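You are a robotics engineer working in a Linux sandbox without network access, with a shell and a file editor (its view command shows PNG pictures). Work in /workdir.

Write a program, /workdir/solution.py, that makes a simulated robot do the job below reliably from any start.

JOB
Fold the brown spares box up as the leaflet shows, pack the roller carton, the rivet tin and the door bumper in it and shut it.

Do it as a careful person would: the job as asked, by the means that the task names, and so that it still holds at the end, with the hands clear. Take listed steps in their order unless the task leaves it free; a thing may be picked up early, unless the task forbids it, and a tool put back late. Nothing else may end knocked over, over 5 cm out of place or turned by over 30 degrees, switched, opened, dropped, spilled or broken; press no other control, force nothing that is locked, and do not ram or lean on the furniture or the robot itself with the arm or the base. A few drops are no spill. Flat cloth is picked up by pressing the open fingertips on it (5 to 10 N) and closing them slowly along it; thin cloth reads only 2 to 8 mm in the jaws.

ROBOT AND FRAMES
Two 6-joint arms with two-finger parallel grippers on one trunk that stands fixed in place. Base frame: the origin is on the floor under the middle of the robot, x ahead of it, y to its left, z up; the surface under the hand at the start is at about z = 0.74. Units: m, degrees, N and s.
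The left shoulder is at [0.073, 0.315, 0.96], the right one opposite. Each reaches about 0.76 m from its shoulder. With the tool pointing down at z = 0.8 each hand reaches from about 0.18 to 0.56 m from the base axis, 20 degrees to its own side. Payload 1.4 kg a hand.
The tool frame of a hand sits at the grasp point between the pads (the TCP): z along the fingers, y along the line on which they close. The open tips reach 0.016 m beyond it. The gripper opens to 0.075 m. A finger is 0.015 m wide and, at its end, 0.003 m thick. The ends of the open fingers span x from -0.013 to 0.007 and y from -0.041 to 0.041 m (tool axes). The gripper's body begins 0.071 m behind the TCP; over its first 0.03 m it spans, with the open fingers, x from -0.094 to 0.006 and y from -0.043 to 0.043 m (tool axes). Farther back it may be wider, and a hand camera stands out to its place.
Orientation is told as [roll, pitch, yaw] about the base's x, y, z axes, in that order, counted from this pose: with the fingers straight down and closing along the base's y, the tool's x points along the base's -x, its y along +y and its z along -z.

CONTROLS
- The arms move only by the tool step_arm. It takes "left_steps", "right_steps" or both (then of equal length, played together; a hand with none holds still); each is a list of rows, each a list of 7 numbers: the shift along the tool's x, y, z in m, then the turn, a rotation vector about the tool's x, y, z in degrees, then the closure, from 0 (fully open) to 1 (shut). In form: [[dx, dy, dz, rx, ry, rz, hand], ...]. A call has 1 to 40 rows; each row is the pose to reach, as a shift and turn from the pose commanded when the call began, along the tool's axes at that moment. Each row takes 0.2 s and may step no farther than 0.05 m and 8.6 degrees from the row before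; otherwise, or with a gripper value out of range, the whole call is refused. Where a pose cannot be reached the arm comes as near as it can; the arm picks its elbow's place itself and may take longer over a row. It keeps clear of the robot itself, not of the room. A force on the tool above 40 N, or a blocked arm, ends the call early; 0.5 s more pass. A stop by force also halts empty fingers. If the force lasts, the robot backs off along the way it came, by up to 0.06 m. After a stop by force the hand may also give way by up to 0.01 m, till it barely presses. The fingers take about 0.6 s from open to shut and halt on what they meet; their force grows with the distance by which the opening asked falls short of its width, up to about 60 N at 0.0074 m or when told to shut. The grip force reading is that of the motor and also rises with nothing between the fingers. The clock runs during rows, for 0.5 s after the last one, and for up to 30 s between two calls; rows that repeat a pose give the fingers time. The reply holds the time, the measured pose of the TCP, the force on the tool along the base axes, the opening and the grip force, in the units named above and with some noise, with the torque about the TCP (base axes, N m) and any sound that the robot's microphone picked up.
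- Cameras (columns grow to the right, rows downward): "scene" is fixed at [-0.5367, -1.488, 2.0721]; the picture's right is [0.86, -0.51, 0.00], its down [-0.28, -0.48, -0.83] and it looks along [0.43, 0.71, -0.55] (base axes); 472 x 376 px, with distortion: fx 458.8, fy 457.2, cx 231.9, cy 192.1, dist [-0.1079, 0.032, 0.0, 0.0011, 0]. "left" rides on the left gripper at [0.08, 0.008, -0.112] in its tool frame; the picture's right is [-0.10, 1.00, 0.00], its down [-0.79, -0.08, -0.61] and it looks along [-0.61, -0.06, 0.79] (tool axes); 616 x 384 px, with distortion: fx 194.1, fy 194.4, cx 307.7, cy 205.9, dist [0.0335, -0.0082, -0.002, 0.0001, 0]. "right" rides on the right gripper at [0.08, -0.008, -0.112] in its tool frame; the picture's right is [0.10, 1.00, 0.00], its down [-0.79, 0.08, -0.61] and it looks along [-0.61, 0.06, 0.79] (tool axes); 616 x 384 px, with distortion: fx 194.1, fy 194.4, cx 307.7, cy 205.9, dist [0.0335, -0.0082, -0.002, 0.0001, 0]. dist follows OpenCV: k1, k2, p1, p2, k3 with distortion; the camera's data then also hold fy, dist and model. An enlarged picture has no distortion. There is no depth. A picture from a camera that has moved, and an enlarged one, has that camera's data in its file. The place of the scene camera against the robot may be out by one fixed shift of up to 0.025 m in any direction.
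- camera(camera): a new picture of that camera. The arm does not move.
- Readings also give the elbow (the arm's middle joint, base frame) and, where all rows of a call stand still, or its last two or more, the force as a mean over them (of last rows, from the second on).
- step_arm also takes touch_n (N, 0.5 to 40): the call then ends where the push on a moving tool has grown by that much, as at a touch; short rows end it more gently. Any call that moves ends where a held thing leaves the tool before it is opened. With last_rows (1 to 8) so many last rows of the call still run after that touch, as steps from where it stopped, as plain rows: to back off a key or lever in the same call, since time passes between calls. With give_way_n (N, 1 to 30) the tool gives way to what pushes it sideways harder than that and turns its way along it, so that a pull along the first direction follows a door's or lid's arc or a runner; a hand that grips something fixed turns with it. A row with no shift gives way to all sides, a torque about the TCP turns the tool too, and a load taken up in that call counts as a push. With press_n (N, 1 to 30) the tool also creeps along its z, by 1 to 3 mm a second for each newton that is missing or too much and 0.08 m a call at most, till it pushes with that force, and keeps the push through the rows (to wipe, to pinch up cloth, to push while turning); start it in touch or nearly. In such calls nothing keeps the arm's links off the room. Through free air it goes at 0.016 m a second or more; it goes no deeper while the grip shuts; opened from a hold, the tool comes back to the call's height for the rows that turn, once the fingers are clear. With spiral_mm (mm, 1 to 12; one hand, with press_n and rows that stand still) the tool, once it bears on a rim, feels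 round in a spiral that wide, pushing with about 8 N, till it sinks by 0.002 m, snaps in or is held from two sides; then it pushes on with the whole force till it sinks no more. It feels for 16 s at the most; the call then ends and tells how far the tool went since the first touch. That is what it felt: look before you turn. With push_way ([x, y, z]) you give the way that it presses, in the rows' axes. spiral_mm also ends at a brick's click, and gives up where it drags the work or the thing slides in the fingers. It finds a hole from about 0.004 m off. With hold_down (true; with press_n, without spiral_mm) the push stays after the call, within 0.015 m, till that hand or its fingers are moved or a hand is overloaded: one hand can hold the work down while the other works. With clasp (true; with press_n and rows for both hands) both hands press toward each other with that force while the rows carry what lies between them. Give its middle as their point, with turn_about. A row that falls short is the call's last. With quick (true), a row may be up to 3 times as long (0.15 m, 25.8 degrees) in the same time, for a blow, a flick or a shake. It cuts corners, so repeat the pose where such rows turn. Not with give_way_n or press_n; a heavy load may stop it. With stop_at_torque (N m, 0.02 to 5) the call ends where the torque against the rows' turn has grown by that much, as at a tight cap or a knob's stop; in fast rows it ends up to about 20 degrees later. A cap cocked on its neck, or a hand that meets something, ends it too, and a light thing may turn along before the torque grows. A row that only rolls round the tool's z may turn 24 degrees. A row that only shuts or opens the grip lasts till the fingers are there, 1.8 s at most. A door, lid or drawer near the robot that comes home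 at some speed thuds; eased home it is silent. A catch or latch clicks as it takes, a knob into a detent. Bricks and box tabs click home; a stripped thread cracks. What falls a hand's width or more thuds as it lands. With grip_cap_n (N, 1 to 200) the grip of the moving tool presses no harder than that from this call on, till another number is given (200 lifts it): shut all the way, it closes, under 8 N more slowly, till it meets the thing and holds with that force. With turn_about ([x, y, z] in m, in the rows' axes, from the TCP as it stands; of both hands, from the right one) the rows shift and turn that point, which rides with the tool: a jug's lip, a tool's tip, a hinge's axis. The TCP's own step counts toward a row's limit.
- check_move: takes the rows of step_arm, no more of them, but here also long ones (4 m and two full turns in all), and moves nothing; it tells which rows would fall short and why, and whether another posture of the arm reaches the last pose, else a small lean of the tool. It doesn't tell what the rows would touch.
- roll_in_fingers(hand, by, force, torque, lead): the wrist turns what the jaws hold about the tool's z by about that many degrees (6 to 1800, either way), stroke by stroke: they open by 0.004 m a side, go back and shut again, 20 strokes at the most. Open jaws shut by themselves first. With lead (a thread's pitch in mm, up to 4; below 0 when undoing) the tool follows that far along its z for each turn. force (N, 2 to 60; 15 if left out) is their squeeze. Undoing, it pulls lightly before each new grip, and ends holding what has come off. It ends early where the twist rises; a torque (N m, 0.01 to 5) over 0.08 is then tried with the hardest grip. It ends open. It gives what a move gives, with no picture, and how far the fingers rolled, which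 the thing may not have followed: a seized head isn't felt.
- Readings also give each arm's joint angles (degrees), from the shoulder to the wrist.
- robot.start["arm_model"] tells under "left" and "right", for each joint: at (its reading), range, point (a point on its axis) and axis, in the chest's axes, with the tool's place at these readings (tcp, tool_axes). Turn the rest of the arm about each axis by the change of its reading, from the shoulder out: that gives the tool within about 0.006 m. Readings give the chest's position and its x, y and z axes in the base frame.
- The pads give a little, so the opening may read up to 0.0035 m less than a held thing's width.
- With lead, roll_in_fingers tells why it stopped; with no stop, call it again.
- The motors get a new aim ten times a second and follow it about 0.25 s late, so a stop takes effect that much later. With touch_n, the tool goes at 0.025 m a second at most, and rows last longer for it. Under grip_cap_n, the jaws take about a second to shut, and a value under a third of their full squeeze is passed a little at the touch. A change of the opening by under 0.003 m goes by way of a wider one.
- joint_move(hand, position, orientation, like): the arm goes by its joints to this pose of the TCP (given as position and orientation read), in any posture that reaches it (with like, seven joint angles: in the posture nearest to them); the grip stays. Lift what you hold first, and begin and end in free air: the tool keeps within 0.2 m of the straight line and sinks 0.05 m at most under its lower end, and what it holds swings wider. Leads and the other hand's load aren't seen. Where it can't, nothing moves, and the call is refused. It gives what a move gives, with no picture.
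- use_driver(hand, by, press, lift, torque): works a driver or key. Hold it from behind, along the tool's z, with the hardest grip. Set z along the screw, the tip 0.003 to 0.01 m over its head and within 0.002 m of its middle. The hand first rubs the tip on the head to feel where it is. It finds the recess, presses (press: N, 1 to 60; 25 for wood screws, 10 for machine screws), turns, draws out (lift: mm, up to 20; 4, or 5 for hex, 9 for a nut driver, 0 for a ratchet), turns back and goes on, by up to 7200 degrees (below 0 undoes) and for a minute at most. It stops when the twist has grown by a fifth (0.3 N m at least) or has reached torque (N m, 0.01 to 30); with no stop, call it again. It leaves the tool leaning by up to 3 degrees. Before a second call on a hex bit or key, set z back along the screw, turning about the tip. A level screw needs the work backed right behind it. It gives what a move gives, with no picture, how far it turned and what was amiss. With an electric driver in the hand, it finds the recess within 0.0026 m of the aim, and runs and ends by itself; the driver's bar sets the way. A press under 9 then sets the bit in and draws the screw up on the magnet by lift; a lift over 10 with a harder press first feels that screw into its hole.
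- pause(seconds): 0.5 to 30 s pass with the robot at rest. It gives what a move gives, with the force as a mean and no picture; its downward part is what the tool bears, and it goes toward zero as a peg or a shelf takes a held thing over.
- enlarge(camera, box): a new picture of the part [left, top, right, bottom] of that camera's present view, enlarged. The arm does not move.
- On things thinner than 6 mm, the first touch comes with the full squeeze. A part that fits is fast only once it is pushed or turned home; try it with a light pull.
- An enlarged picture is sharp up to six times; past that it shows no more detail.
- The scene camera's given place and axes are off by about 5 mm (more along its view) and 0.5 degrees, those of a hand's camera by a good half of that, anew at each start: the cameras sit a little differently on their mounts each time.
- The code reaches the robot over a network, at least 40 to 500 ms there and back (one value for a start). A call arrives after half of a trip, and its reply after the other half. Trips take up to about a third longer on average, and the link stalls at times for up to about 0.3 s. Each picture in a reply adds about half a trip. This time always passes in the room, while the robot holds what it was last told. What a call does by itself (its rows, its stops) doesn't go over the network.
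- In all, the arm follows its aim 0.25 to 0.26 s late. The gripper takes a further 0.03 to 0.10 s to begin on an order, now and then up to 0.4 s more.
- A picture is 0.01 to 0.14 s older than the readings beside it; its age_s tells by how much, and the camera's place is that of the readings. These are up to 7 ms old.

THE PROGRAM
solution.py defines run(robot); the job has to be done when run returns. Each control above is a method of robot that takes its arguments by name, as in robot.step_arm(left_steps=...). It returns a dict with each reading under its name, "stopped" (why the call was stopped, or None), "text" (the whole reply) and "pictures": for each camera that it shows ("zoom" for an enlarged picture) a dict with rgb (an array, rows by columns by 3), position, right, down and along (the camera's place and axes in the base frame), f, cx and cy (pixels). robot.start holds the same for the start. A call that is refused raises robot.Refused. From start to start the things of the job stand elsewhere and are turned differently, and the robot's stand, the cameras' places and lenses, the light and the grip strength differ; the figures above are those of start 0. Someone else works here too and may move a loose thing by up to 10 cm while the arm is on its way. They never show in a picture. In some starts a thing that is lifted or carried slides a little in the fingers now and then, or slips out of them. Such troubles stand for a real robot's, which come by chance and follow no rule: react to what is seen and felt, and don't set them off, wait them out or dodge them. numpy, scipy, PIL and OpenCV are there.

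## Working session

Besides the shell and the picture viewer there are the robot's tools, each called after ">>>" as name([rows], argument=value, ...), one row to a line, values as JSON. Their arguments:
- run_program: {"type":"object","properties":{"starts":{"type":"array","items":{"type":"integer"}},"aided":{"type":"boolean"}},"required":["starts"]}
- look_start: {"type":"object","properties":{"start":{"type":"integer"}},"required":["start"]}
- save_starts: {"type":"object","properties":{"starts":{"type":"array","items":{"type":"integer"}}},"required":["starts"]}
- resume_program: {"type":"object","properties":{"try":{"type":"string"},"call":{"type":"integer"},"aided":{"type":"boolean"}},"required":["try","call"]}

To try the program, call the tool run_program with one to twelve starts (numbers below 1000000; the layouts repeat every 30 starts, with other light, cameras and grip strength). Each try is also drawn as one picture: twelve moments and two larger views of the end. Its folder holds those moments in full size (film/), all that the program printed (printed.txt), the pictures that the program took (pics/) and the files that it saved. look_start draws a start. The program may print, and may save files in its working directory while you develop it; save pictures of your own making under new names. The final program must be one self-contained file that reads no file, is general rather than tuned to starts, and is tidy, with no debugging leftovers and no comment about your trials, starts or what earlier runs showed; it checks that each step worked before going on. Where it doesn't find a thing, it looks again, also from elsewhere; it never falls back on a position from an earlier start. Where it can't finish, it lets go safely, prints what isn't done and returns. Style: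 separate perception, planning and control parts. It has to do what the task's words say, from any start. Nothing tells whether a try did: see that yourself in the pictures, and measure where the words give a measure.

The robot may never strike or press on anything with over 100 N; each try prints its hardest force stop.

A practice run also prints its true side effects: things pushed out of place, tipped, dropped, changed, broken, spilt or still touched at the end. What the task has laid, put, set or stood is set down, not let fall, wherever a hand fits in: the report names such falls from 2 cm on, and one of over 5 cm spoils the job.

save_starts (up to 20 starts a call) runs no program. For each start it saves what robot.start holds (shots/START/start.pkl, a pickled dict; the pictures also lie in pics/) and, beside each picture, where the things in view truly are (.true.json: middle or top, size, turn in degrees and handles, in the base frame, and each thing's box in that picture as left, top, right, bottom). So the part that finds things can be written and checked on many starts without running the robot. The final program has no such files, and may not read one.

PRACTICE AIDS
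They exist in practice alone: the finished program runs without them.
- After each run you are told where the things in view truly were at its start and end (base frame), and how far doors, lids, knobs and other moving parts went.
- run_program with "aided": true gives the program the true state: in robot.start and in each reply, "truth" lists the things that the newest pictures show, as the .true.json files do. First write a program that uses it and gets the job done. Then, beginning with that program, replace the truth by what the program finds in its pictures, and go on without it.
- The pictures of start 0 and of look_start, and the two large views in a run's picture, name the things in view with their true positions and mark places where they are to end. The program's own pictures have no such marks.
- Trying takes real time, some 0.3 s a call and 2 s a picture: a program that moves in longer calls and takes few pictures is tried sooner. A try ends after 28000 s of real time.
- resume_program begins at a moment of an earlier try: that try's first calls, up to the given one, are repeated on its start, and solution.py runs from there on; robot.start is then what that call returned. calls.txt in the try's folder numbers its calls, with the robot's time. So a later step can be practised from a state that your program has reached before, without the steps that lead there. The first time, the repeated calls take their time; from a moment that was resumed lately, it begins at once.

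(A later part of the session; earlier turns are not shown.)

```bash
cd /workdir && cat src/c_world.py src/d_plan.py
```

```text
from c_vision import *  # build: drop
import itertools


def _edge_samples():
    """Points along the cut edges of the flat blank: panel number, place, outward direction."""
    owners, places, outwards = [], [], []
    for number, panel in enumerate(PANELS.values()):
        for a, b in zip(panel.outline, np.roll(panel.outline, -1, 0)):
            count = int(np.linalg.norm(b - a) / (4 * MM))
            outward = unit(b - a)[::-1] * [1, -1]
            for point in np.linspace(a, b, count + 1)[1:-1]:
                beyond = np.array([point + outward * 0.5 * MM])
                if not any(inside_outline(other.outline, beyond)[0] for other in PANELS.values()):
                    owners.append(number)
                    places.append([*point, BOARD / 2])
                    outwards.append([*outward, 0])
    return np.array(owners), np.array(places), np.array(outwards)


def _hangs_on(name, crease):
    return name is not None and (name == crease or _hangs_on(PANELS[name].parent, crease))


EDGE_OWNER, EDGE_PLACE, EDGE_OUTWARD = _edge_samples()
HANGS_ON = np.array([[_hangs_on(name, crease) for crease in CREASES] for name in PANELS])


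def raised(name, frame):
    return apply(frame, PANEL_BLOCKS[list(PANELS).index(name)])[:, 2].max() > 7 * MM


class Edges:
    """The cut edges of the box that a picture should show, and where it does show them."""

    def __init__(self, view, camera, box, angles, balls):
        frames = fold(angles)
        stack = np.array([box @ frames[name] for name in PANELS])[EDGE_OWNER]
        middle = np.einsum("nij,nj->ni", stack[:, :3, :3], EDGE_PLACE) + stack[:, :3, 3]
        outward = np.einsum("nij,nj->ni", stack[:, :3, :3], EDGE_OUTWARD)
        eye, back = camera[:3, 3], inverse(camera)
        face = stack[:, :3, 2] * np.sign(((eye - middle) * stack[:, :3, 2]).sum(1))[:, None]
        rim_shows = ((eye - middle) * outward).sum(1) > 0
        points = middle + face * BOARD * np.where(rim_shows, 0.2, 0.5)[:, None]
        pixels, normal = view.across(apply(back, points), np.cross(face, outward) @ camera[:3, :3],
                                     outward @ camera[:3, :3])

        def hit(offset):
            rays = apply(camera, view.rays(pixels + normal * offset) * apply(back, points)[:, 2:])
            return first_hit(frames, apply(inverse(box), eye), apply(inverse(box), rays))

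        keep = view.shows(apply(back, points), 6) & ~hidden_by(balls, eye, points, 2 * MM)
        keep &= (np.abs(hit(-3) - 1) < 0.1) & np.isinf(hit(2.5)) & np.isinf(hit(5))
        self.owner = EDGE_OWNER[keep]
        self.points, self.pixels, self.normal = points[keep], pixels[keep], normal[keep]
        self.view, self.back = view, back
        self.flat = np.einsum("nji,nj->ni", stack[keep, :3, :3], self.points - stack[keep, :3, 3])

    def search(self, reach):
        """How far outward each edge really is (px), or nan."""
        steps = np.arange(-reach - 3, reach + 3.01, 0.5)
        colours = self.view.colours(self.pixels[:, None] + self.normal[:, None] * steps[:, None])
        brown, warm = brownness(colours), colours[..., 0] - colours[..., 2]
        drop = (brown[:, :-12] - brown[:, 12:] > 0.5) * (warm[:, 4:-8] - warm[:, 8:-4])
        best = (drop * (1 - 0.4 * np.abs(steps[6:-6]) / reach)).argmax(1).clip(1, drop.shape[1] - 2)
        a, b, c = (drop[np.arange(len(best)), best + k] for k in (-1, 0, 1))
        offset = steps[best + 6] + np.clip(0.25 * (a - c) / np.minimum(a - 2 * b + c, -1e-3), -1, 1)
        return np.where((b > 8) & (a > 0) & (c > 0), offset, np.nan)

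    def gradient(self):
        """Pixels outward for each metre that a point moves along the base's axes."""
        moved = self.view.project(apply(self.back, self.points[:, None] + np.eye(3) * 1e-4))
        return ((moved - self.pixels[:, None]) * self.normal[:, None]).sum(-1) / 1e-4


class World:
    """What is known: the arms' errors, the box's pose and its creases, with their covariance."""

    ERRORS = {"left": slice(0, 17), "right": slice(23, 40)}
    SLACK = {"left": slice(17, 23), "right": slice(40, 46)}
    BOX, ANGLES = slice(46, 52), slice(52, 66)
    SLACK_SPREAD = np.array([0.1, 0.08, 0.1, 0.2, 0.2, 0.3])

    def __init__(self, things):
        self.state = np.zeros(66)
        spread = np.full(66, 0.3)
        for hand in HANDS:
            self.state[self.ERRORS[hand]] = ERROR_MEAN
            spread[self.ERRORS[hand]], spread[self.SLACK[hand]] = ERROR_SPREAD, self.SLACK_SPREAD
        spread[self.BOX] = 50, 50, 0.2, 0.1, 0.1, 10
        self.covariance = np.diag(spread ** 2)
        self.mount, self.seen_from = {}, {}
        self.room, self.things = None, things

    # ---- reading the state

    @property
    def box(self):
        x, y, z, roll, pitch, yaw = self.state[self.BOX]
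        return pose(mm(x, y, z) + Z * TABLE_Z, rot([roll, pitch, 0]) @ rot(Z * yaw))

    @property
    def angles(self):
        return dict(zip(CREASES, self.state[self.ANGLES]))

    def doubt(self, crease):
        return np.sqrt(np.diag(self.covariance)[self.ANGLES][CREASES.index(crease)])

    def tool(self, hand, joints):
        return true_pose(hand, joints + self.state[self.SLACK[hand]], self.state[self.ERRORS[hand]])

    def camera(self, view):
        return self.tool(view.hand, view.joints) @ self.mount[view.hand]

    def canvas(self, view):
        return Canvas(view, self.camera(view), self.arms_in(view))

    def joints_for(self, hand, tool):
        joints = backward(hand, tool)
        for _ in range(3):
            joints = backward(hand, tool @ inverse(self.tool(hand, joints)) @ forward(hand, joints))
        return joints

    def others(self, thing=None):
        return [other for other in self.things if other is not thing and other.frame is not None]

    def ground(self, place):
        """The height of what lies flat at this place: the table, or board on it."""
        local = apply(inverse(self.box), place)[None, :2]
        covered = any(inside_outline(PANELS[name].outline, local)[0]
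                      for name, frame in fold(self.angles).items() if not raised(name, frame))
        return TABLE_Z + BOARD * covered

    # ---- what the hands have done

    def place_box(self, frame):
        self.state[self.BOX] = *(frame[:2, 3] / MM), 0, 0, 0, heading(frame[:, 0])

    def loosen_box(self, shift, turn):
        self.covariance[self.BOX, self.BOX] += np.diag([shift / MM, shift / MM, 0, 0, 0, turn]) ** 2

    def expect(self, crease, angle, spread):
        index = self.ANGLES.start + CREASES.index(crease)
        self.covariance[index] = self.covariance[:, index] = 0
        self.state[index], self.covariance[index, index] = angle, spread ** 2

    def forget_slack(self, hand, joints):
        moved = np.abs(joints - self.seen_from.get(hand, joints)).max()
        kept, part = 0.9 * np.exp(-moved / 15), self.SLACK[hand]
        self.state[part] *= kept
        self.covariance[part] *= kept
        self.covariance[:, part] *= kept
        self.covariance[part, part] += np.diag(self.SLACK_SPREAD ** 2) * (1 - kept ** 2)
        self.seen_from[hand] = joints

    # ---- what the cameras show

    def observe(self, view, guess=None):
        """Fit the state to a picture. Gives the share of the expected edges that it shows, if any are."""
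        self.forget_slack(view.hand, view.joints)
        prior, firmness = self.state.copy(), np.linalg.inv(self.covariance)
        twists = self._camera_twists(view)
        reach = agreeing = None
        for turn in range(8):
            camera = self.camera(view)
            edges = Edges(view, camera, self.box, self.angles, self.arms_in(view))
            if len(edges.points) < 15:
                break
            slopes = self._slopes(edges, camera, twists)
            if reach is None:
                reach = np.clip(3 * np.sqrt((slopes @ self.covariance * slopes).sum(1).max()), 6, 24)
            if guess is not None and turn < 2:
                moved = apply(guess @ inverse(self.box), edges.points)
                offsets = ((view.project(moved) - edges.pixels) * edges.normal).sum(1)
                weights = np.full(len(offsets), 0.05)
            else:
                offsets = edges.search(reach)
                agreeing = (np.abs(offsets) < 1).mean()
                weights = np.nan_to_num(1 / (1 + (offsets / max(reach / 5, 0.6)) ** 2))
                reach = max(3, round(reach * 0.6))
            information = firmness + slopes.T * weights @ slopes
            pull = slopes.T @ np.nan_to_num(weights * offsets) + firmness @ (prior - self.state)
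            self.state += np.linalg.solve(information, pull)
        self.last = edges, (offsets if agreeing is not None else [])  # build: drop
        if agreeing is None or agreeing < 0.4:
            self.state = prior
        else:
            self.covariance = np.linalg.inv(information)
        return agreeing

    def arms_in(self, view):
        """The parts of the arms that may hide something from this camera."""
        parts = []
        for hand, (joints, opening) in view.arms.items():
            other = hand != view.hand
            parts += [hand_balls(self.tool(hand, joints), opening, camera=other)]
            parts += [arm_balls(hand, joints)] * other
        return np.vstack(parts)

    def _camera_twists(self, view):
        """Shift and turn (radians) of the camera for each unit of the state."""
        twists, camera = np.zeros((len(self.state), 6)), self.camera(view)
        for index in range(self.ERRORS[view.hand].start, self.SLACK[view.hand].stop):
            self.state[index] += 0.01
            moved = self.camera(view)
            self.state[index] -= 0.01
            twists[index] = *(moved - camera)[:3, 3], *np.radians(rotvec(moved @ inverse(camera)))
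        return twists / 0.01

    def _slopes(self, edges, camera, twists):
        """Pixels that each edge point moves outward for each unit of the state."""
        gradient, box = edges.gradient(), self.box

        def moments(point):
            return np.cross(edges.points - point, gradient)

        slopes = -np.hstack([gradient, moments(camera[:3, 3])]) @ twists.T
        slopes[:, self.BOX] = np.hstack([gradient * MM, np.radians(moments(box[:3, 3]))])
        frames = fold(self.angles)
        for k, crease in enumerate(CREASES):
            frame, panel = box @ frames[crease], PANELS[crease]
            turning = np.radians(moments(apply(frame, panel.pivot)) @ frame[:3, :3] @ panel.axis)
            slopes[:, self.ANGLES.start + k] = turning * HANGS_ON[edges.owner, k]
        return slopes


class Chart:
    """A picture laid out on a level plane, as seen from above. Rows run along x, columns along y."""

    def __init__(self, view, camera, corner, size, cell, height=TABLE_Z):
        self.corner, self.cell = np.asarray(corner, float), cell
        cells = np.stack(np.indices(np.round(np.array(size) / cell).astype(int)), -1)
        self.places = np.dstack([self.corner + cells * cell, np.full(cells.shape[:2], height)])
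        local = apply(inverse(camera), self.places)
        self.seen = view.shows(local)
        self.rgb = view.colours(view.project(local))


def find_blank(view, camera):
    """Where the flat blank lies if the camera is where it seems to be, and how well it fits."""
    chart = Chart(view, camera, (-0.25, -0.9), (1.3, 1.8), 5 * MM)
    light = chart.rgb.mean(-1)
    telling = chart.seen & (light > 0.55 * np.median(light[chart.seen]))
    evidence = ((2 * brownness(chart.rgb) - 1) * telling).astype(np.float32)
    half, best = 72, (0.0, None)
    for yaw in range(-180, 180, 4):
        shape = np.zeros((2 * half + 1,) * 2, np.float32)
        for panel in PANELS.values():
            corners = panel.outline @ rot(Z * yaw)[:2, :2].T / chart.cell + half
            cv2.fillPoly(shape, [np.round(corners[:, ::-1]).astype(np.int32)], 1.0)
        template = 2 * shape - cv2.dilate(shape, np.ones((13, 13), np.uint8))
        fit = cv2.matchTemplate(evidence, template / np.abs(template).sum(), cv2.TM_CCORR)
        row, column = np.unravel_index(fit.argmax(), fit.shape)
        if fit.max() > best[0]:
            best = fit.max(), pose(chart.places[row + half, column + half], rot(Z * yaw))
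    return best


PANEL_CORNERS = {name: np.array([[x, y, z] for x, y in panel.outline for z in (MM / 2, BOARD - MM / 2)])
                 for name, panel in PANELS.items()}


class BoxMatch:
    """Tells how well a box of any pose and folding would explain a view."""

    def __init__(self, canvas):
        self.canvas = canvas
        self.board = ((2 * brownness(canvas.rgb) - 1) * canvas.open).astype(np.float32)
        down, right = np.gradient(np.log(canvas.rgb + 20), axis=(0, 1))
        products = np.dstack([(a * b).mean(-1) for a in (right, down) for b in (right, down)])
        self.contrast = cv2.GaussianBlur(products, (0, 0), 1.5).reshape(*canvas.open.shape, 2, 2)

    def area(self, box, angles):
        """The board-coloured pixels that the box would cover, less the others."""
        frames = fold(angles)
        return self.canvas.total(self.board, [apply(box @ frames[name], corners)
                                              for name, corners in PANEL_CORNERS.items()])

    def rims(self, box, angles):
        """The pixels along the cut edges in sight that show a line, less the others."""
        frames, canvas = fold(angles), self.canvas
        stack = np.array([frames[name] for name in PANELS])[EDGE_OWNER]
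        points = np.einsum("nij,nj->ni", stack[:, :3, :3], EDGE_PLACE) + stack[:, :3, 3]
        along = np.einsum("nij,nj->ni", stack[:, :3, :3], np.cross(EDGE_OUTWARD, Z)) * 2 * MM
        keep = first_hit(frames, apply(inverse(box), canvas.camera[:3, 3]), points) > 0.99
        keep &= canvas.view.shows(apply(canvas.back @ box, points))
        a, b = (canvas.pixels(apply(canvas.back @ box, (points + s * along)[keep])) for s in (-1, 1))
        columns, rows = np.clip(np.round((a + b) / 2), 0, canvas.view.size - 1).astype(int).T
        normal = unit(b - a)[:, ::-1] * [1, -1]
        strength = np.sqrt(np.einsum("ni,nij,nj->n", normal, self.contrast[rows, columns], normal) + 1e-9)
        drawn = np.zeros_like(self.board)
        for start, end, value in zip(a.round(), b.round(), np.minimum(strength / 0.05, 1) - 0.5):
            cv2.line(drawn, tuple(map(int, start)), tuple(map(int, end)), float(value), 4)
        return drawn[canvas.open].sum()

    def score(self, box, angles):
        return self.area(box, angles) + 2.5 * self.rims(box, angles)


def search_pose(world, matches, spread):
    """Put the box where it covers most of the board in these views, starting out this far apart."""
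    def placed(x):
        return world.box @ pose([*x[:2], 0], rot(Z * x[2]))

    def area(x):
        return sum(match.area(placed(x), angles) for match in matches)

    angles = world.angles
    starts = {(x * spread, y * spread, 0.0) for x in (-1, 0, 1) for y in (-1, 0, 1)}
    peaks = [climb(area, start, (8 * MM, 8 * MM, 4), 3) for start in starts]
    world.place_box(placed(max(peaks, key=lambda peak: peak[0])[1]))


def search_angles(world, matches, creases):
    """Set these creases to the angles that best explain the views."""
    def score(values):
        angles = {**expected, **dict(zip(creases, values))}
        surprise = np.minimum(np.abs(values - start), 30).sum()
        return sum(match.score(box, angles) for match in matches) - 3 * surprise

    box, expected = world.box, world.angles
    start = np.array([expected[crease] for crease in creases])
    grid = itertools.product(range(0, 111, (3, 8, 14)[len(creases) - 1]), repeat=len(creases))
    likeliest = sorted(map(np.array, grid), key=score)[-3:]
    peaks = [climb(score, values, [4.0] * len(creases), 2) for values in [start] + likeliest]
    for crease, angle in zip(creases, max(peaks, key=lambda peak: peak[0])[1]):
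        world.expect(crease, angle, 3)


def fit_blank(world, views):
    """Find the flat blank. Tells whether both hands have seen it."""
    finds = sorted([(*find_blank(view, world.camera(view)), world.camera(view), view) for view in views],
                   key=lambda find: -find[0])
    finds, hands = [find for find in finds if find[0] > 0.4], set()
    for _, blank, camera, view in finds:
        if not hands:
            world.place_box(blank)
        if (world.observe(view, inverse(camera) @ blank) or 0) > 0.5:
            hands.add(view.hand)
    return len(hands) == 2


def fit_box(world, views, creases, spread=0.0):
    """Find the box near where it was, and the angles of these creases. Tells whether that worked."""
    matches = [BoxMatch(world.canvas(view)) for view in views]
    search_pose(world, matches, spread)
    if creases:
        search_angles(world, matches, creases)
    world.loosen_box(5 * MM, 2)
    return max([world.observe(view) or 0 for view in views], default=0) > 0.55
from c_things import *  # build: drop

# ======================================================================================
# Planning: attitudes of the hands, clearances and free ways
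# ======================================================================================


def attitude(azimuth, lean_x=0.0, lean_y=0.0):
    """Fingers down with their slanted edge towards the azimuth; the wrist leans to +x and +y."""
    return rot(Y * lean_x) @ rot(-X * lean_y) @ rot(Z * azimuth) @ DOWN


def attitudes(liked, leeway=(20, 10, 10)):
    """Attitudes (azimuth, lean to x, lean to y) around a liked one, the nearest first."""
    shares = [(0, -0.5, 0.5, -1, 1) if spare else (0,) for spare in leeway]
    shares = sorted(itertools.product(*shares), key=np.linalg.norm)
    return [attitude(*angles) for angles in np.array(liked) + np.array(shares) * leeway]


class Step:
    """A pose of a hand, with its opening, the force it exerts and the creases' angles by then."""

    def __init__(self, tool, opening=0.0, push=(0, 0, 0), speed=0.1, angles=None, dwell=0.0):
        self.tool, self.opening, self.speed, self.dwell = tool, opening, speed, dwell
        self.push, self.angles = np.asarray(push, float), angles or {}

    def within(self, frame):
        return Step(frame @ self.tool, self.opening, frame[:3, :3] @ self.push, self.speed,
                    self.angles, self.dwell)

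    def held_for(self, seconds):
        return Step(self.tool, self.opening, self.push, self.speed, self.angles, seconds)


def pushing(hand, joints, push):
    """The joint aims at which the soft arm exerts this force."""
    if not push.any():
        return joints
    return joints + tip_jacobian(hand, joints) @ push / JOINT_STIFFNESS * (1 + GEAR_GIVE)


def told_balls(hand, joints):
    """The parts that the robot keeps apart, where it takes them to be."""
    return np.vstack([carried(forward(hand, joints), BODY_BALLS), arm_balls(hand, joints)])


def gap_to_box(box, angles, balls):
    """The gap to the panels that do not lie flat on the table."""
    frames = fold(angles)
    return min([gaps_to_block(carried(inverse(box @ frames[name]), balls), block).min()
                for name, block in zip(PANELS, PANEL_BLOCKS) if raised(name, frames[name])] + [1.0])


class Posture:
    """An arm's shape, both where it truly is and where its controller takes it to be."""

    def __init__(self, world, hand, joints, opening, push=np.zeros(3)):
        self.world, self.joints = world, joints
        self.aim = pushing(hand, joints, push)
        self.true = np.vstack([hand_balls(world.tool(hand, joints), opening),
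                               arm_balls(hand, joints)])
        self.told = told_balls(hand, self.aim)

    @classmethod
    def at(cls, world, hand, step):
        return cls(world, hand, world.joints_for(hand, step.tool), step.opening, step.push)

    def rooms(self, box=None, angles=None, touching=False, handled=None):
        """How much is to spare in each respect. While touching, the fingertips do not count."""
        world = self.world
        balls = self.true[self.true[:, 3] > 7 * MM] if touching else self.true
        bonus = 8 * MM * touching
        others = world.others(handled)
        return {"joints": min(spare_travel(self.joints), spare_travel(self.aim)),
                "platform": min(gaps_to_block(b, PLATFORM).min() for b in (self.true, self.told)) - 5 * MM,
                "table": (balls[:, 2] - balls[:, 3]).min() - TABLE_Z + bonus,
                "box": gap_to_box(world.box if box is None else box,
                                  {**world.angles, **(angles or {})}, balls) + bonus,
                "things": min([thing.gaps(self.true).min() for thing in others] + [1.0]) + bonus,
                "room": world.room.gaps(self.true).min() if world.room else 1.0}

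    def gap_to(self, other):
        return min(gap_between(self.true, other.true), gap_between(self.told, other.told)) - 10 * MM


class Job:
    """What a hand is to do: a move for each of some variants, the best liked one first.

    A move is a list of phases, and a phase is a list of steps in the box's frame.
    """

    def __init__(self, hand, move_for, variants, handled=None):
        self.hand, self.move_for, self.variants, self.handled = hand, move_for, variants, handled

    def options(self, world, boxes):
        for variant in self.variants:
            move = self.move_for(variant)
            steps = sum(move, [])
            steps = steps[::max(2, len(steps) // 12)] + [phase[-1] for phase in move]
            room, postures = np.inf, []
            for box in boxes:
                postures.append([])
                for step in itertools.takewhile(lambda _: room > -10 * MM, steps):
                    postures[-1].append(Posture.at(world, self.hand, step.within(box)))
                    room = min(room, *postures[-1][-1].rooms(box, step.angles, True, self.handled).values())
            yield room, move, postures


def choose_moves(world, *jobs, boxes=None, wanted=14 * MM):
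    """For one job or two, the best liked moves that leave the wanted room, or else the most."""
    seen = [[], [] if len(jobs) == 2 else [(np.inf, None, [])]]
    best, choice = -3 * MM, None
    for options in itertools.zip_longest(*(job.options(world, boxes or [world.box]) for job in jobs)):
        for k, option in enumerate(options):
            if option is None or option[0] <= best:
                continue
            seen[k].append(option)
            for partner in seen[1 - k]:
                room = min(option[0], partner[0])
                for a, b in itertools.chain(*map(itertools.product, option[2], partner[2])):
                    room = min(room, a.gap_to(b)) if room > best else room
                if room > best + 2 * MM * bool(choice):
                    best, choice = room, [option[1], partner[1]][::1 - 2 * k]
        if best >= wanted:
            break
    world.chosen = choice, best  # build: drop
    if not choice:
        raise Trouble("the hands have no room to work")
    return choice[:len(jobs)]


def find_way(world, hand, start, goal, opening, other, apart):
    """Joint angles that lead through free air to a goal so far apart from the other arm, or None."""
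    def room(joints):
        posture = Posture(world, hand, joints, opening)
        return np.array([*posture.rooms().values(), posture.gap_to(other)])

    if room(goal)[-1] < apart:
        return None
    ends = [(joints, room(joints) - 2 * MM) for joints in (start, goal)]

    def clear(joints):
        needed = [spare + np.abs(joints - end).max() * 0.3 * MM for end, spare in ends]
        return (room(joints) > np.minimum(np.minimum(*needed), mm(4, 12, 25, 20, 20, 20, 15))).all()

    def passes(a, b):
        count = int(np.abs((b - a) * [1, 1, 1, 0.6, 0.5, 0.3]).max() / 2.5) + 1
        shares = sorted(np.arange(1, count) / count, key=lambda share: abs(share - 0.5))
        return all(clear(a + (b - a) * share) for share in shares)

    def stops(joints):
        tool = world.tool(hand, joints)
        aside = np.sign(ARM_BASE[hand][1]) * Y
        shifts = [Z * 0.05, Z * 0.12, (Z + aside) * 0.08, aside * 0.1, Z * 0.2, (Z + aside) * 0.16]
        return [world.joints_for(hand, pose(shift) @ tool) for shift in shifts]

    random = np.random.default_rng(0)
    fixed = [stop for pair in zip(stops(start), stops(goal)) for stop in pair] + [REST[hand]]
    drawn = [start + (goal - start) * random.uniform() + random.normal(0, 20, 6) for _ in range(120)]
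    if passes(start, goal):
        return [goal]
    trees = [[[start]], [[goal]]]
    for stop in filter(clear, fixed + drawn):
        ways = [next((way + [stop] for way in tree[:8] if passes(way[-1], stop)), None)
                for tree in trees]
        if all(ways):
            return ways[0][1:] + ways[1][-2::-1]
        for tree, way in zip(trees, ways):
            tree += [way] if way else []
    return None


REST = {hand: backward(hand, pose([0.33, side * 0.3, 0.98], attitude(-side * 20)))
        for hand, side in zip(HANDS, (1, -1))}
```

```bash
cd /workdir && cat src/a_geometry.py src/b_arm.py
```

```text
import cv2
import numpy as np
from scipy.spatial.transform import Rotation

# ======================================================================================
# Geometry: poses are 4 x 4 matrices, lengths in m, angles in degrees
# ======================================================================================

MM = 0.001
X, Y, Z = np.eye(3)
DOWN = np.diag([-1.0, 1.0, -1.0])
HANDS = ("left", "right")
TABLE_Z = 0.74


class Trouble(Exception):
    """A step did not work."""


def unit(v):
    v = np.asarray(v, float)
    return v / np.maximum(np.linalg.norm(v, axis=-1, keepdims=True), 1e-12)


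def mm(*values):
    return np.array(values, float) * MM


def sin(degrees):
    return np.sin(np.radians(degrees))


def cos(degrees):
    return np.cos(np.radians(degrees))


def wrap(degrees, period=360.0):
    return (degrees + period / 2) % period - period / 2


def rot(vector):
    """Rotation matrix of a rotation vector in degrees."""
    return cv2.Rodrigues(np.radians(np.asarray(vector, float)))[0]


def rotvec(matrix):
    return Rotation.from_matrix(matrix[:3, :3]).as_rotvec(degrees=True)


def pose(position=(0, 0, 0), rotation=np.eye(3)):
    out = np.eye(4)
    out[:3, :3], out[:3, 3] = rotation, position
    return out


def inverse(frame):
    return pose(-frame[:3, :3].T @ frame[:3, 3], frame[:3, :3].T)


def apply(frame, points):
    return np.asarray(points) @ frame[:3, :3].T + frame[:3, 3]


def about(point, vector):
    """The motion that turns by a rotation vector about a point."""
    turn = rot(vector)
    return pose(point - turn @ point, turn)


def blend(a, b, share):
    turn = rot(rotvec(inverse(a) @ b) * share)
    return pose(a[:3, 3] + (b[:3, 3] - a[:3, 3]) * share, a[:3, :3] @ turn)


def difference(a, b):
    """How far two poses are apart, and by how much they are turned against each other."""
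    return np.linalg.norm((a - b)[:3, 3]), np.linalg.norm(rotvec(inverse(a) @ b))


def other_hand(hand):
    return HANDS[hand == "left"]


def heading(vector):
    return np.degrees(np.arctan2(vector[1], vector[0]))


# ======================================================================================
# Model of the box. Its frame lies on the table under the middle of the floor panel,
# y towards the front wall, z up. Outlines are those of the flat blank, in mm.
# ======================================================================================

BOARD = 2.8 * MM


class Panel:
    """A rigid piece of the blank that hangs on its parent by a crease."""

    def __init__(self, parent, pivot, outward, outline):
        self.parent = parent
        self.pivot = np.append(mm(*pivot), BOARD / 2)
        self.outward = np.asarray(outward, float)
        self.axis = np.cross(self.outward, Z)
        self.outline = np.array(outline, float) * MM
        if cv2.contourArea(self.outline.astype(np.float32), oriented=True) < 0:
            self.outline = self.outline[::-1]


def _blank():
    def both(half):
        return half + [(-x, y) for x, y in reversed(half)]

    def mirrored(points, sx, sy=1):
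        return [(sx * x, sy * y) for x, y in points]

    side = [(91.5, -73), (144, -73), (144, 73), (91.5, 73)]
    ear = [(94.6, 73), (142.4, 73), (142.4, 113.5), (132.5, 133), (94.6, 133)]
    wing = [(87, 136), (95, 137.5), (106, 144), (116, 157), (124, 170), (132, 186),
            (132, 249.5), (87, 267.5)]
    inner = [(88.3, 136.3), (85.5, 186), (68, 186), (67, 189), (35, 189), (34, 186)]
    panels = {
        "floor": Panel(None, (0, 0), Y, both([(91.5, -76.5), (91.5, 76.5)])),
        "front": Panel("floor", (0, 76.5), Y, both([(91, 76.5), (93, 84), (93, 129)])),
        "top": Panel("front", (0, 129), Y, both([(88.5, 129), (88.3, 136.3)])),
        "inner": Panel("top", (0, 136.3), Y, both(inner)),
        "back": Panel("floor", (0, -76.5), -Y, both([(91.5, -76.5), (91.5, -130)])),
        "lid": Panel("back", (0, -130), -Y, both([(87, -130), (87, -273)])),
        "flap": Panel("lid", (0, -273), -Y, both([(83, -273), (71, -318)])),
    }
    for tag, s in (("+", 1), ("-", -1)):
        panels["side" + tag] = Panel("floor", (s * 91.5, 0), s * X, mirrored(side, s))
        panels["front ear" + tag] = Panel("side" + tag, (s * 118.5, 73), Y, mirrored(ear, s))
        panels["back ear" + tag] = Panel("side" + tag, (s * 118.5, -73), -Y, mirrored(ear, s, -1))
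        panels["wing" + tag] = Panel("lid", (s * 87, -201.5), s * X, mirrored(wing, s, -1))
    return panels


PANELS = _blank()
CREASES = [name for name, panel in PANELS.items() if panel.parent]


def fold(angles):
    """For each panel, the motion that takes it from the flat blank to these crease angles."""
    frames = {"floor": np.eye(4)}
    for name in CREASES:
        panel = PANELS[name]
        frames[name] = frames[panel.parent] @ about(panel.pivot, panel.axis * angles.get(name, 0.0))
    return frames


def inside_outline(outline, points):
    x, y = points[:, :1], points[:, 1:2]
    (x0, y0), (x1, y1) = outline.T, np.roll(outline, -1, 0).T
    crossing = x0 + (y - y0) * (x1 - x0) / np.where(y1 == y0, 1.0, y1 - y0)
    return (((y0 > y) != (y1 > y)) & (x < crossing)).sum(1) % 2 == 1


def first_hit(frames, eye, targets):
    """Where the rays from the eye first meet the board: 1 is at the target, inf is nowhere."""
    nearest = np.full(len(targets), np.inf)
    for name, panel in PANELS.items():
        back = inverse(frames[name])
        start = apply(back, eye)
        ways = apply(back, targets) - start
        share = (BOARD / 2 - start[2]) / np.where(ways[:, 2] == 0, 1e-12, ways[:, 2])
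        hit = (share > 0) & inside_outline(panel.outline, start + ways * share[:, None])
        nearest = np.where(hit, np.minimum(nearest, share), nearest)
    return nearest


PANEL_BLOCKS = np.array([[[*panel.outline.min(0), 0], [*panel.outline.max(0), BOARD]]
                         for panel in PANELS.values()])
from a_geometry import *  # build: drop
from scipy.spatial.distance import cdist

# ======================================================================================
# Model of the arms
# ======================================================================================

JOINT_LIMITS = np.array([[-148, 148], [-88, 118], [2, 175], [-88, 88], [-88, 88], [-118, 118.0]])
JOINT_FRICTION = np.array([0.22, 0.8, 0.4, 0.35, 0.45, 0.35])  # how far a joint trails its aim
JOINT_STIFFNESS = np.radians([80, 80, 80, 10, 10, 10])  # N m a degree
GEAR_GIVE = 0.08  # of a joint's strain; the readings do not show it
JOINT_AXES = (Z, Y, Y, Y, Z, X)
LINKS = mm((0, 0, 0), (20, 0, 0), (0, 0, 264), (245, 0, 60), (74, 0, 0), (0, 0, 0))
FLANGE = pose(mm(166.3, 0, -44), rot(Y * 90))
ARM_BASE = {"left": mm(60, 300, 960), "right": mm(60, -300, 960)}
FULL_OPENING = 75 * MM
TIP = mm(0, 0, 16)


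def link_frames(hand, joints):
    frame, frames = pose(ARM_BASE[hand]), []
    for link, axis, angle in zip(LINKS, JOINT_AXES, joints - [0, 0, 90, 0, 0, 0]):
        frame = frame @ pose(link, rot(axis * angle))
        frames.append(frame)
    return frames


def forward(hand, joints):
    return link_frames(hand, joints)[-1] @ FLANGE


def backward(hand, tool):
    """Joint angles for a tool pose. Beyond the arm's reach the elbow leaves its limits."""
    wrist = tool @ inverse(FLANGE)
    x, y, z = wrist[:3, 3] - ARM_BASE[hand]
    swing = np.degrees(np.arctan2(y, x))
    rest = rot(-Z * swing) @ wrist[:3, :3]
    yaw = np.degrees(np.arcsin(np.clip(rest[1, 0], -1, 1)))
    pitch = wrap(np.degrees(np.arctan2(-rest[2, 0], rest[0, 0])) - 90) + 90
    rest = rot(-Z * yaw) @ rot(-Y * pitch) @ rest
    roll = np.degrees(np.arctan2(rest[2, 1], rest[1, 1]))
    out = np.hypot(x, y) - LINKS[1, 0] - LINKS[4, 0] * cos(pitch)
    up = z + LINKS[4, 0] * sin(pitch)
    upper, fore = LINKS[2, 2], np.linalg.norm(LINKS[3])
    stretch = (out ** 2 + up ** 2 - upper ** 2 - fore ** 2) / (2 * upper * fore)
    bend = np.degrees(np.arccos(np.clip(stretch, -1, 1))) - 500 * max(stretch - 0.97, 0)
    lift = np.degrees(np.arctan2(out, up) - np.arctan2(fore * sin(bend), upper + fore * cos(bend)))
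    elbow = bend + np.degrees(np.arctan2(LINKS[3, 2], LINKS[3, 0]))
    return np.array([swing, lift, elbow, pitch - lift - elbow + 90, yaw, roll])


def joint_margin(joints):
    return min((joints - JOINT_LIMITS[:, 0]).min(), (JOINT_LIMITS[:, 1] - joints).min())


def spare_travel(joints):
    """Roughly how far the hand is from the end of a joint's range or of the arm's reach."""
    bend = joints[2] - np.degrees(np.arctan2(LINKS[3, 2], LINKS[3, 0]))
    stretch = np.sign(bend) * 0.516 * (1 - cos(bend / 2))
    return min(joint_margin(joints) * 2.5 * MM, stretch - 5 * MM)


def tip_jacobian(hand, joints):
    """Shift of the fingertips (rows: per joint, m a radian)."""
    frames = link_frames(hand, joints)
    tip = apply(frames[-1] @ FLANGE, TIP)
    axes = [frame[:3, :3] @ axis for frame, axis in zip(frames, JOINT_AXES)]
    return np.cross(axes, [tip - frame[:3, 3] for frame in frames])


def gravity_torque(hand, joints):
    frames = link_frames(hand, joints)
    places = np.array([frame[:3, 3] for frame in frames])
    axes = np.array([frame[:3, :3] @ axis for frame, axis in zip(frames, JOINT_AXES)])
    masses = np.array([0, 1.47, 0.98, 0.47, 0.4, 0.7])
    centres = np.array([places[0], places[1:3].mean(0), places[2:4].mean(0), places[4], places[4],
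                        apply(frames[5], mm(76, 0, 0))])
    levers = np.array([masses[j:] @ (centres[j:] - places[j]) for j in range(6)])
    return 9.81 * (levers[:, 0] * axes[:, 1] - levers[:, 1] * axes[:, 0])


# What an arm's readings leave out: joint zeros, sag (degrees per N m), the place (mm) and
# lean of its base, and the place of the fingertips (mm). Likely values and their spreads.
ERROR_MEAN = np.r_[np.zeros(6), 0.03, 0.11, 0.37, 0, 0, 0, 0, -0.8, -1, 0, -0.5]
ERROR_SPREAD = np.r_[1.2, 1.2, 1.5, 2.5, 2.5, 3.0, 0.03, 0.06, 0.12, 5, 5, 3, 0.3, 0.3, 1, 1, 1]


def true_pose(hand, joints, errors):
    bent = joints + errors[:6]
    bent[1:] += errors[[6, 7, 8, 8, 8]] * gravity_torque(hand, joints)[1:]
    base = pose(errors[9:12] * MM) @ about(ARM_BASE[hand], np.append(errors[12:14], 0))
    return base @ forward(hand, bent) @ pose(errors[14:17] * MM)


# The shape of an arm, as balls (x, y, z, radius)

def _finger_balls():
    """One finger: its pad lies in the plane y = 0 and it thickens towards +y."""
    levels = [(14, -5, 3), (10, -9, 4), (5, -14, 4.5), (0, -19, 5), (-6, -24, 6.5), (-13, -30, 8.5),
              (-21, -37, 12), (-30, -46, 15), (-41, -60, 20), (-57, -92, 27)]
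    return np.array([mm(x, thick / 2, z, thick / 2) for z, end, thick in levels
                     for x in np.linspace(6.5 - thick / 2, end + thick / 2, 3 if z > 7 else 5)])


FINGER_BALLS = _finger_balls()
BODY_BALLS = mm(*[(x, y, -78, 12) for x in np.linspace(-4, -84, 5) for y in np.linspace(-35, 35, 5)],
                *[(-44, 0, z, 31) for z in range(-105, -190, -20)],
                (-88, -46, -72, 12), (-88, 46, -78, 12), (-78, 0, -95, 16))
CAMERA_BALLS = mm(*[(x, 0, -124, 10) for x in range(0, 80, 15)], (88, 0, -122, 24))
FOREARM_BALLS = mm((0, 0, 0, 50), *[(x, 0, 60, 38) for x in range(45, 246, 25)])
WRIST_BALLS = mm((40, 0, 0, 36), (74, 0, 35, 34), (74, 0, 67, 34))
PLATFORM = mm((-300, -440, 820), (160, 440, 860))


def carried(frame, balls):
    return np.column_stack([apply(frame, balls[:, :3]), balls[:, 3]])


def hand_balls(tool, opening, camera=True):
    finger = FINGER_BALLS + [0, opening / 2, 0, 0]
    parts = [finger, finger * [1, -1, 1, 1], BODY_BALLS] + [CAMERA_BALLS] * camera
    return carried(tool, np.vstack(parts))


def arm_balls(hand, joints):
    """The forearm and the wrist with its motor."""
    frames = link_frames(hand, joints)
    return np.vstack([carried(frames[2], FOREARM_BALLS), carried(frames[3], WRIST_BALLS)])


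def gap_between(a, b):
    return (cdist(a[:, :3], b[:, :3]) - a[:, 3:] - b[:, 3]).min()


def gaps_to_block(balls, block):
    beyond = np.maximum(block[0] - balls[:, :3], balls[:, :3] - block[1])
    return np.linalg.norm(np.maximum(beyond, 0), axis=1) + np.minimum(beyond.max(1), 0) - balls[:, 3]
```

```bash
cd /workdir && cat dev.py lg.sh; grep -n "def pinch2" -A42 old/exp/prim.py; grep -n "def side_push" -A45 old/exp/prim.py
```

```text
"""development harness: runs src/ with logging against the truth"""
import os
os.environ.setdefault('OMP_NUM_THREADS','1');os.environ.setdefault('OPENBLAS_NUM_THREADS','1')
import sys,pickle,time,traceback
sys.path[:0]=['/workdir','/workdir/src']
from f_task import *
import f_task,c_world
cv2.setNumThreads(1)
np.set_printoptions(precision=1,suppress=True,linewidth=170)
TN={'lid flap':'flap','inner wall':'inner','wall top':'top','front wall':'front','back wall':'back','lid':'lid'}
for w,t in(('left','+'),('right','-')):
    TN.update({w+' side':'side'+t,w+' lid wing':'wing'+t,w+' front ear':'front ear'+t,w+' back ear':'back ear'+t})
def true_state(truth,old=None):
    T={t['name'][17:]:t for t in truth if t['name'].startswith('brown')}
    A=dict(old or {});A.update({TN[k]:t['now'] for k,t in T.items() if k in TN});F=fold(A)
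    def known(n):
        p=PANELS[n].parent
        return p=='floor' or (any(TN.get(k)==p for k in T) and known(p))
    a=[apply(F[TN[k]],PANELS[TN[k]].pivot) for k in T if k in TN and known(TN[k])];b=[T[k]['pivot'] for k in T if k in TN and known(TN[k])]
    if '' in T:a.append([0,0,0]);b.append(T['']['centre'])
    if len(a)<2:return None,A
    a=np.array(a)[:,:2]@[1,1j];b=np.array(b)[:,:2]@[1,1j]
    w=((b-b.mean())*np.conj(a-a.mean())).sum();w/=abs(w);c=b.mean()-w*a.mean()
    return pose([c.real,c.imag,.74],rot(Z*np.degrees(np.angle(w)))),A
def log(*a): print(*a,file=open('log.txt','a'))
def ints(v): return ' '.join(str(int(round(x))) for x in v)
class Spy:
    def __init__(s,robot):
        s.robot=robot;s.start=s.last=robot.start;s.Refused=robot.Refused;s.n=s.pics=0;s.A={};s.T=None;s.things={};s.gauge=np.eye(4);s.clock=0;s.peek()
    def peek(s):
        B,s.A=true_state(s.last.get('truth',[]),s.A);s.clock=s.last.get('clock',s.clock)
        if B is not None:s.T=B
        s.things.update({t['name']:t for t in s.last.get('truth',[])})
    def mark(s,what): log(f'# {what} call {s.n} t {s.clock:.0f}')
    def err(s):
        if s.T is None:return ''
        D=inverse(s.gauge@s.T)@s.rig.world.box;return f'box {ints(s.T[:2,3]*1000)} {heading(s.T[:,0]):.0f} err {ints(D[:2,3]*1000)} {heading(D[:,0]):.1f}'
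    def bad(s,names=()):
        a=s.rig.world.angles;return ' '.join(f'{n}={a[n]:.0f}/{s.A.get(n,-1):.0f}' for n in CREASES if n in names or abs(a[n]-s.A.get(n,a[n]))>5)
    def sighted(s,thing,best):
        t=s.things.get(thing.name);F=inverse(s.gauge)@best.frame
        log(f'   {thing.name} {ints(F[:2,3]*1000)} ov {best.overlap:.2f} sh {best.shown:.2f}{"*"*(best.size is not thing.rests[0])}',t and f'err {ints((F[:2,3]-t["centre"][:2])*1000)} {0 if thing.is_round else wrap(heading(F[:,0])-t.get("yaw",0),180):.0f} z {t["centre"][2]}')
    def __getattr__(s,n):
        def f(**k):
            s.last=getattr(s.robot,n)(**k);s.n+=1;s.pics+=n=='camera';s.peek()
            if n!='camera':
                open('texts.txt','a').write(f'--- {s.n} {n} {s.last.get("stopped")}\n'+s.last['text']+'\n')
                for l in s.last['text'].splitlines():
                    if any(w in l for w in('click','thud','heard','sound')):log('  <<',l[:120],'>>')
            return s.last
        return f
def instrument(spy):
    rig=spy.rig;w=rig.world;observe=World.observe;fit=f_task.fit_box;call=Rig._call;view=Rig.view
    def view2(s,hand,reply=None):
        v=view(s,hand,reply);v.number=spy.n
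        rgb=v.rgb;v.rgb=None;pickle.dump((v,spy.T,spy.A,spy.things,spy.gauge,w),open(f'views/{v.number}{hand[0]*(not v.number)}.pkl','wb'));v.rgb=rgb
        return v
    def observe2(s,v,g=None):
        before=inverse(s.box)@s.tool(v.hand,v.joints);q=observe(s,v,g)
        log(f'   pic {v.number} {v.hand[0]} {q or 0:.2f}/{len(s.last[1])} d {ints((inverse(s.box)@s.tool(v.hand,v.joints)-before)[:3,3]*1000)}');return q
    def fit2(world,views,creases,spread=0.):
        pickle.dump((w,[v.number for v in views],creases,spread,spy.T,spy.A,spy.gauge),open(f'views/fit{spy.n}.pkl','wb'))
        ok=fit(world,views,creases,spread);log('  fit',ok,spy.err(),spy.bad(creases));return ok
    def call2(s,control,**k):
        r=call(s,control,**k)
        if spy.T is not None:
            B=inverse(spy.gauge@spy.T)
            print(spy.n,*[f'{h[0]} {ints(apply(B@w.tool(h,a.joints),TIP)*1000)} op {a.opening*1000:.0f} |' for h,a in s.arms.items() if h+'_steps' in k],spy.err(),'|',ints([spy.A.get(n,0) for n in CREASES]),r['stopped'] or '',file=open('trace.txt','a'))
        return r
    World.observe,f_task.fit_box,Rig._call,Rig.view=observe2,fit2,call2,view2
    f_task.print=lambda *a:(print(*a),log('!!',*a))
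def go(robot,load=None,until=99,keep=None):
    os.makedirs('views',exist_ok=True);spy=Spy(robot);rig=spy.rig=Rig(spy,World(things_to_pack()));first=0
    if load:
        rig.world,rig.arms,pinched,first,state=pickle.load(open(f'/workdir/runs/{load}.pkl','rb'));spy.__dict__.update(state)
    todo=stages(rig);folder=todo[-1][1].__self__;instrument(spy)
    if load:folder.pinched=pinched
    try:
        for k,(name,f) in list(enumerate(todo))[first:until]:
            pickle.dump((rig.world,rig.arms,folder.pinched,k,{n:spy.__dict__[n] for n in('n','pics','A','T','things','gauge')}),open(f's{k}.pkl','wb'))
            log(f'## s{k} call {spy.n} cpu {time.process_time():.0f}');f()
            if k==0:
                r=rig.world.room;log('room',ints(np.array([r.near,r.far,r.foot,r.right,r.left,*r.span])*1000))
                if spy.T is not None:spy.gauge=rig.world.box@inverse(spy.T);log('gauge',(rig.world.box-spy.T)[:3,3]*1000,rotvec(spy.gauge))
        print('finished',spy.clock,spy.bad(CREASES))
    except Trouble as t:
        f_task.print('STOPPED at',k,name,t);rig.let_go()
    with suppress(Trouble):rig.stand_by()
def load_view(run,n):
    from PIL import Image
    v,*rest=pickle.load(open(f'/workdir/runs/{run}/views/{n}.pkl','rb'))
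    v.file=f'/workdir/runs/{run}/pics/{v.number:03d}_{v.hand}.png'
    v.rgb=cv2.GaussianBlur(np.asarray(Image.open(v.file).convert('RGB'),np.float32),(0,0),.7);return v,*rest
#!/bin/bash
# compact log: lg.sh RUN [from-stage [to-stage]]
sed -n "/^## s${2:-[0-9]*} /,/^## s${3:-99} /p" /workdir/runs/$1/log.txt | sed -E 's/^ +//; s/^pic //; s/ d 0 0 0//; s/ cpu [0-9]+//; s/ the / /g; s/; the commanded.*//' | tr '\n' ';' | sed 's/;## /\n/g'; echo
99:def pinch2(n,width,R,top,along=0,down=21,d=15):
100-    P=PANELS[n];o=P.outward;base=P.pivot/MM*[1,1,0]+np.abs(P.axis)*along
101-    def T(ang,w=None,z=0):
102-        e=np.array([d+width*cos(ang),width*sin(ang)-2.8]);t=np.degrees(np.arctan2(e[1],e[0]));w=w or np.hypot(*e)
103-        return tip_at(base+o*(w/2*cos(t)-d)+Z*(2.8+w/2*sin(t)+z),rot(P.axis*t)@R)
104-    F=(0,0,-down);w=d+width+9;op=w*MM
105-    S=land(lambda z:T(0,w,z),op)+[Step(T(0,w),op,F,.04)]+[Step(T(0),0,F,.03)]*5
106-    S+=[Step(T(a),0,F,.05,{n:a}) for a in np.linspace(0,top,8)[1:]];S+=S[-1:]*10
107-    return S,[Step(T(top,w),op,F,.03)]*2+[Step(T(top,w,2),op,speed=.08),Step(T(top,w,20),op),Step(T(top*.3,w,50),op)]
108-def two_tips(rows,x=0,n=4,speed=.05):
109-    "rows: yA,zA,lean,opening,fy,fz"
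110-    S=[]
111-    for y,z,lean,op,fy,fz in dense(rows,n)[1:]:
112-        R=attitude(0,0,lean);S.append(Step(pose(mm(x,y,z)-R@(TIP-Y*op*MM/2),R),op*MM,(0,fy,fz),speed))
113-    return S
114-def onp(f,t,i,r):
115-    return tuple((apply(fold(dict(front=f,top=t,inner=i))['inner'],mm(0,136.3+r,0))/MM+[0,2*max(0,sin(f+t+i)),0])[1:])
116-def span(a,zB,yB=78):
117-    d=np.array([yB-a[0],a[1]-zB]);return (*a,np.degrees(np.arctan2(d[1],d[0])),np.hypot(*d))
118-def ear_hold(s,side0,ear,down=14,lx=-8):
119-    n='back ear'+'+-'[s<0];m='side'+'+-'[s<0]
120-    def st(sd,a,op,up=0,f=0,speed=.08):
121-        A={n:a,m:sd};p=apply(fold(A)[n],mm(s*(91.5+28),-(73+42),1.4))/MM+Z*up
122-        return Step(tip_at(p,rot(Y*s*(86-sd))@attitude(s*(90-a),lx,0)),op*MM,(0,0,-f),speed,A)
123-    S=[st(side0,ear,30,50),st(side0,ear,30,speed=.15)]+[st(side0,ear,0)]*4+[st(92,ear,0,0,5,.03),st(92,ear,0,0,down,.05)]
124-    return S,[st(92,ear,0,0,2,.1),st(92,ear,30),st(92,ear,30,5)],st(92,ear,30,60)
34:def side_push(s,R,a0,top,y=0):
35-    n='side'+'+-'[s<0]
36-    def at(a,back=0,up=0):
37-        r=np.interp(a,[50,90],[54.5,42]);o=np.interp(a,[0,60,160],[5,4,2])
38-        e=np.array([s*cos(a),0,sin(a)]);t=np.array([-s*sin(a),0,cos(a)])
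39-        return tip_at(np.array([s*(91.5+back),y,1.4+up])+r*e-o*t,R)
40-    def f(a):
41-        e=np.array([s*cos(a),0,sin(a)]);t=np.array([-s*sin(a),0,cos(a)])
42-        return -np.interp(a,[20,60,90,130],[4,2,1.5,0])*e+np.interp(a-a0,[0,25],[0,3.6])*t
43-    S=[Step(at(a0,10,35)),Step(at(a0,10,8)),Step(at(a0,10),speed=.03),Step(at(a0),0,f(a0),.03)]
44-    for a in np.linspace(a0,top,int((top-a0)/8)+2)[1:]:S.append(Step(at(a),0,f(a),.06,{n:a}))
45-    rest=max(a0,top*.57-6)
46-    B=[Step(at(a),0,f(a)*(a-rest)/(top-rest),.08) for a in np.linspace(top,rest,7)[1:]]+[Step(at(rest,10)),Step(at(rest,10,40))]
47-    return S,B
48-def pinch_steps(s,R,top,y=30,down=22):
49-    n='side'+'+-'[s<0];inner=76
50-    def P(ang,w=None,z=0):
51-        e=np.array([91.5+52.5*cos(ang)-inner,52.5*sin(ang)-2.8]);t=np.degrees(np.arctan2(e[1],e[0]));w=w or np.hypot(*e)
52-        return tip_at((s*(inner+w/2*cos(t)),y,2.8+w/2*sin(t)+z),rot(Y*-s*t)@R)
53-    F=lambda a:(0,0,-np.interp(a,[0,30],[down,10]))
54-    S=land(lambda z:P(0,75,z),.075)+[Step(P(0,75),.075,F(0),.04)]+[Step(P(0),0,F(0),.03)]*5
55-    S+=[Step(P(a),0,F(a),.05,{n:a}) for a in np.linspace(0,top,8)[1:]]
56-    F=F(30)
57-    return S,[Step(P(top*.8),0,F),Step(P(top*.6),0,F),Step(P(top*.5),.075,F)]+[Step(P(top*.4,75),.075,F)]*2+[Step(P(top*.4,75,2),.075,speed=.08),Step(P(top*.4,75,50),.075)]
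58-def ear_steps(s,e,R,top,z=24):
59-    "s: side, e: +1 front / -1 back. D inward from the wall, v outward along y from the hinge; finger A's pad at D"
60-    n=('front','back')[e<0]+' ear'+'+-'[s<0]
61-    def st(D,v,op,a=0,up=0,speed=.07,f=0):
62-        return Step(tip_at((s*(91.5-D+op/2),e*(73+v),z+up),R),op*MM,f*np.array([-s*cos(a),-e*sin(a),0]),speed,{n:a})
63-    S=[st(-25,48,0,up=55),st(-25,48,0),st(-6,48,0)]
64-    for a in range(15,121,15):S.append(st(40*sin(a)-5*cos(a),40*cos(a)+12,np.interp(a,[15,75],[0,56]),a,f=1.2))
65-    D=60*sin(top)+1.4;v=60*cos(top)+8
66-    S+=[st(D+4,-25,50,130),st(D,v,D+1.4,top),st(D,v,D+1.4,top),st(D,v,D+1.4,top)]
67-    B=[st(D+4,-25,56,130)]+[st(40*sin(a),40*cos(a)+12,56,a) for a in(120,100,80,65)]+[st(36,29,56,65,55)]
68-    return S,B
69-def park(lab,a): lab.rig.travel(**{a.hand:Step(lab.w.tool(a.hand,REST[a.hand]),.075)})
70-def ear_twist(s,e,R,side0,a0,top,slack=0,lag=0,side=80):
71-    "R: attitude with closing axis along x for an upright side and a straight ear; the hand starts turned by slack"
72-    n=('front','back')[e<0]+' ear'+'+-'[s<0];m='side'+'+-'[s<0]
73-    def st(sd,a,op,up=0,speed=.08):
74-        A={n:a,m:sd};p=apply(fold(A)[n],mm(s*(91.5+27+up),e*(73+40),1.4))
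75-        return Step(tip_at(p/MM,rot(Y*s*(90-side))@rot(Z*s*e*np.clip(a,slack,top-lag))@R),op*MM,speed=speed,angles=A)
76-    S=[st(side0,a0,45,50),st(side0,a0,45)]
77-    for a in np.linspace(a0,top,int((top-a0)/7)+2):S.append(st(np.interp(a-a0,[0,20],[side0,side]),a,1.5+.6*max(0,slack-a,a-top+lag)))
78-    rest=.61*top-6;S+=S[-1:]*25
79-    B=[st(side,a,1.5+.55*max(0,a-top+lag)) for a in np.linspace(top,rest,6)]+[st(side0,rest,30)]*2+[st(side0,rest,30,50)]
```

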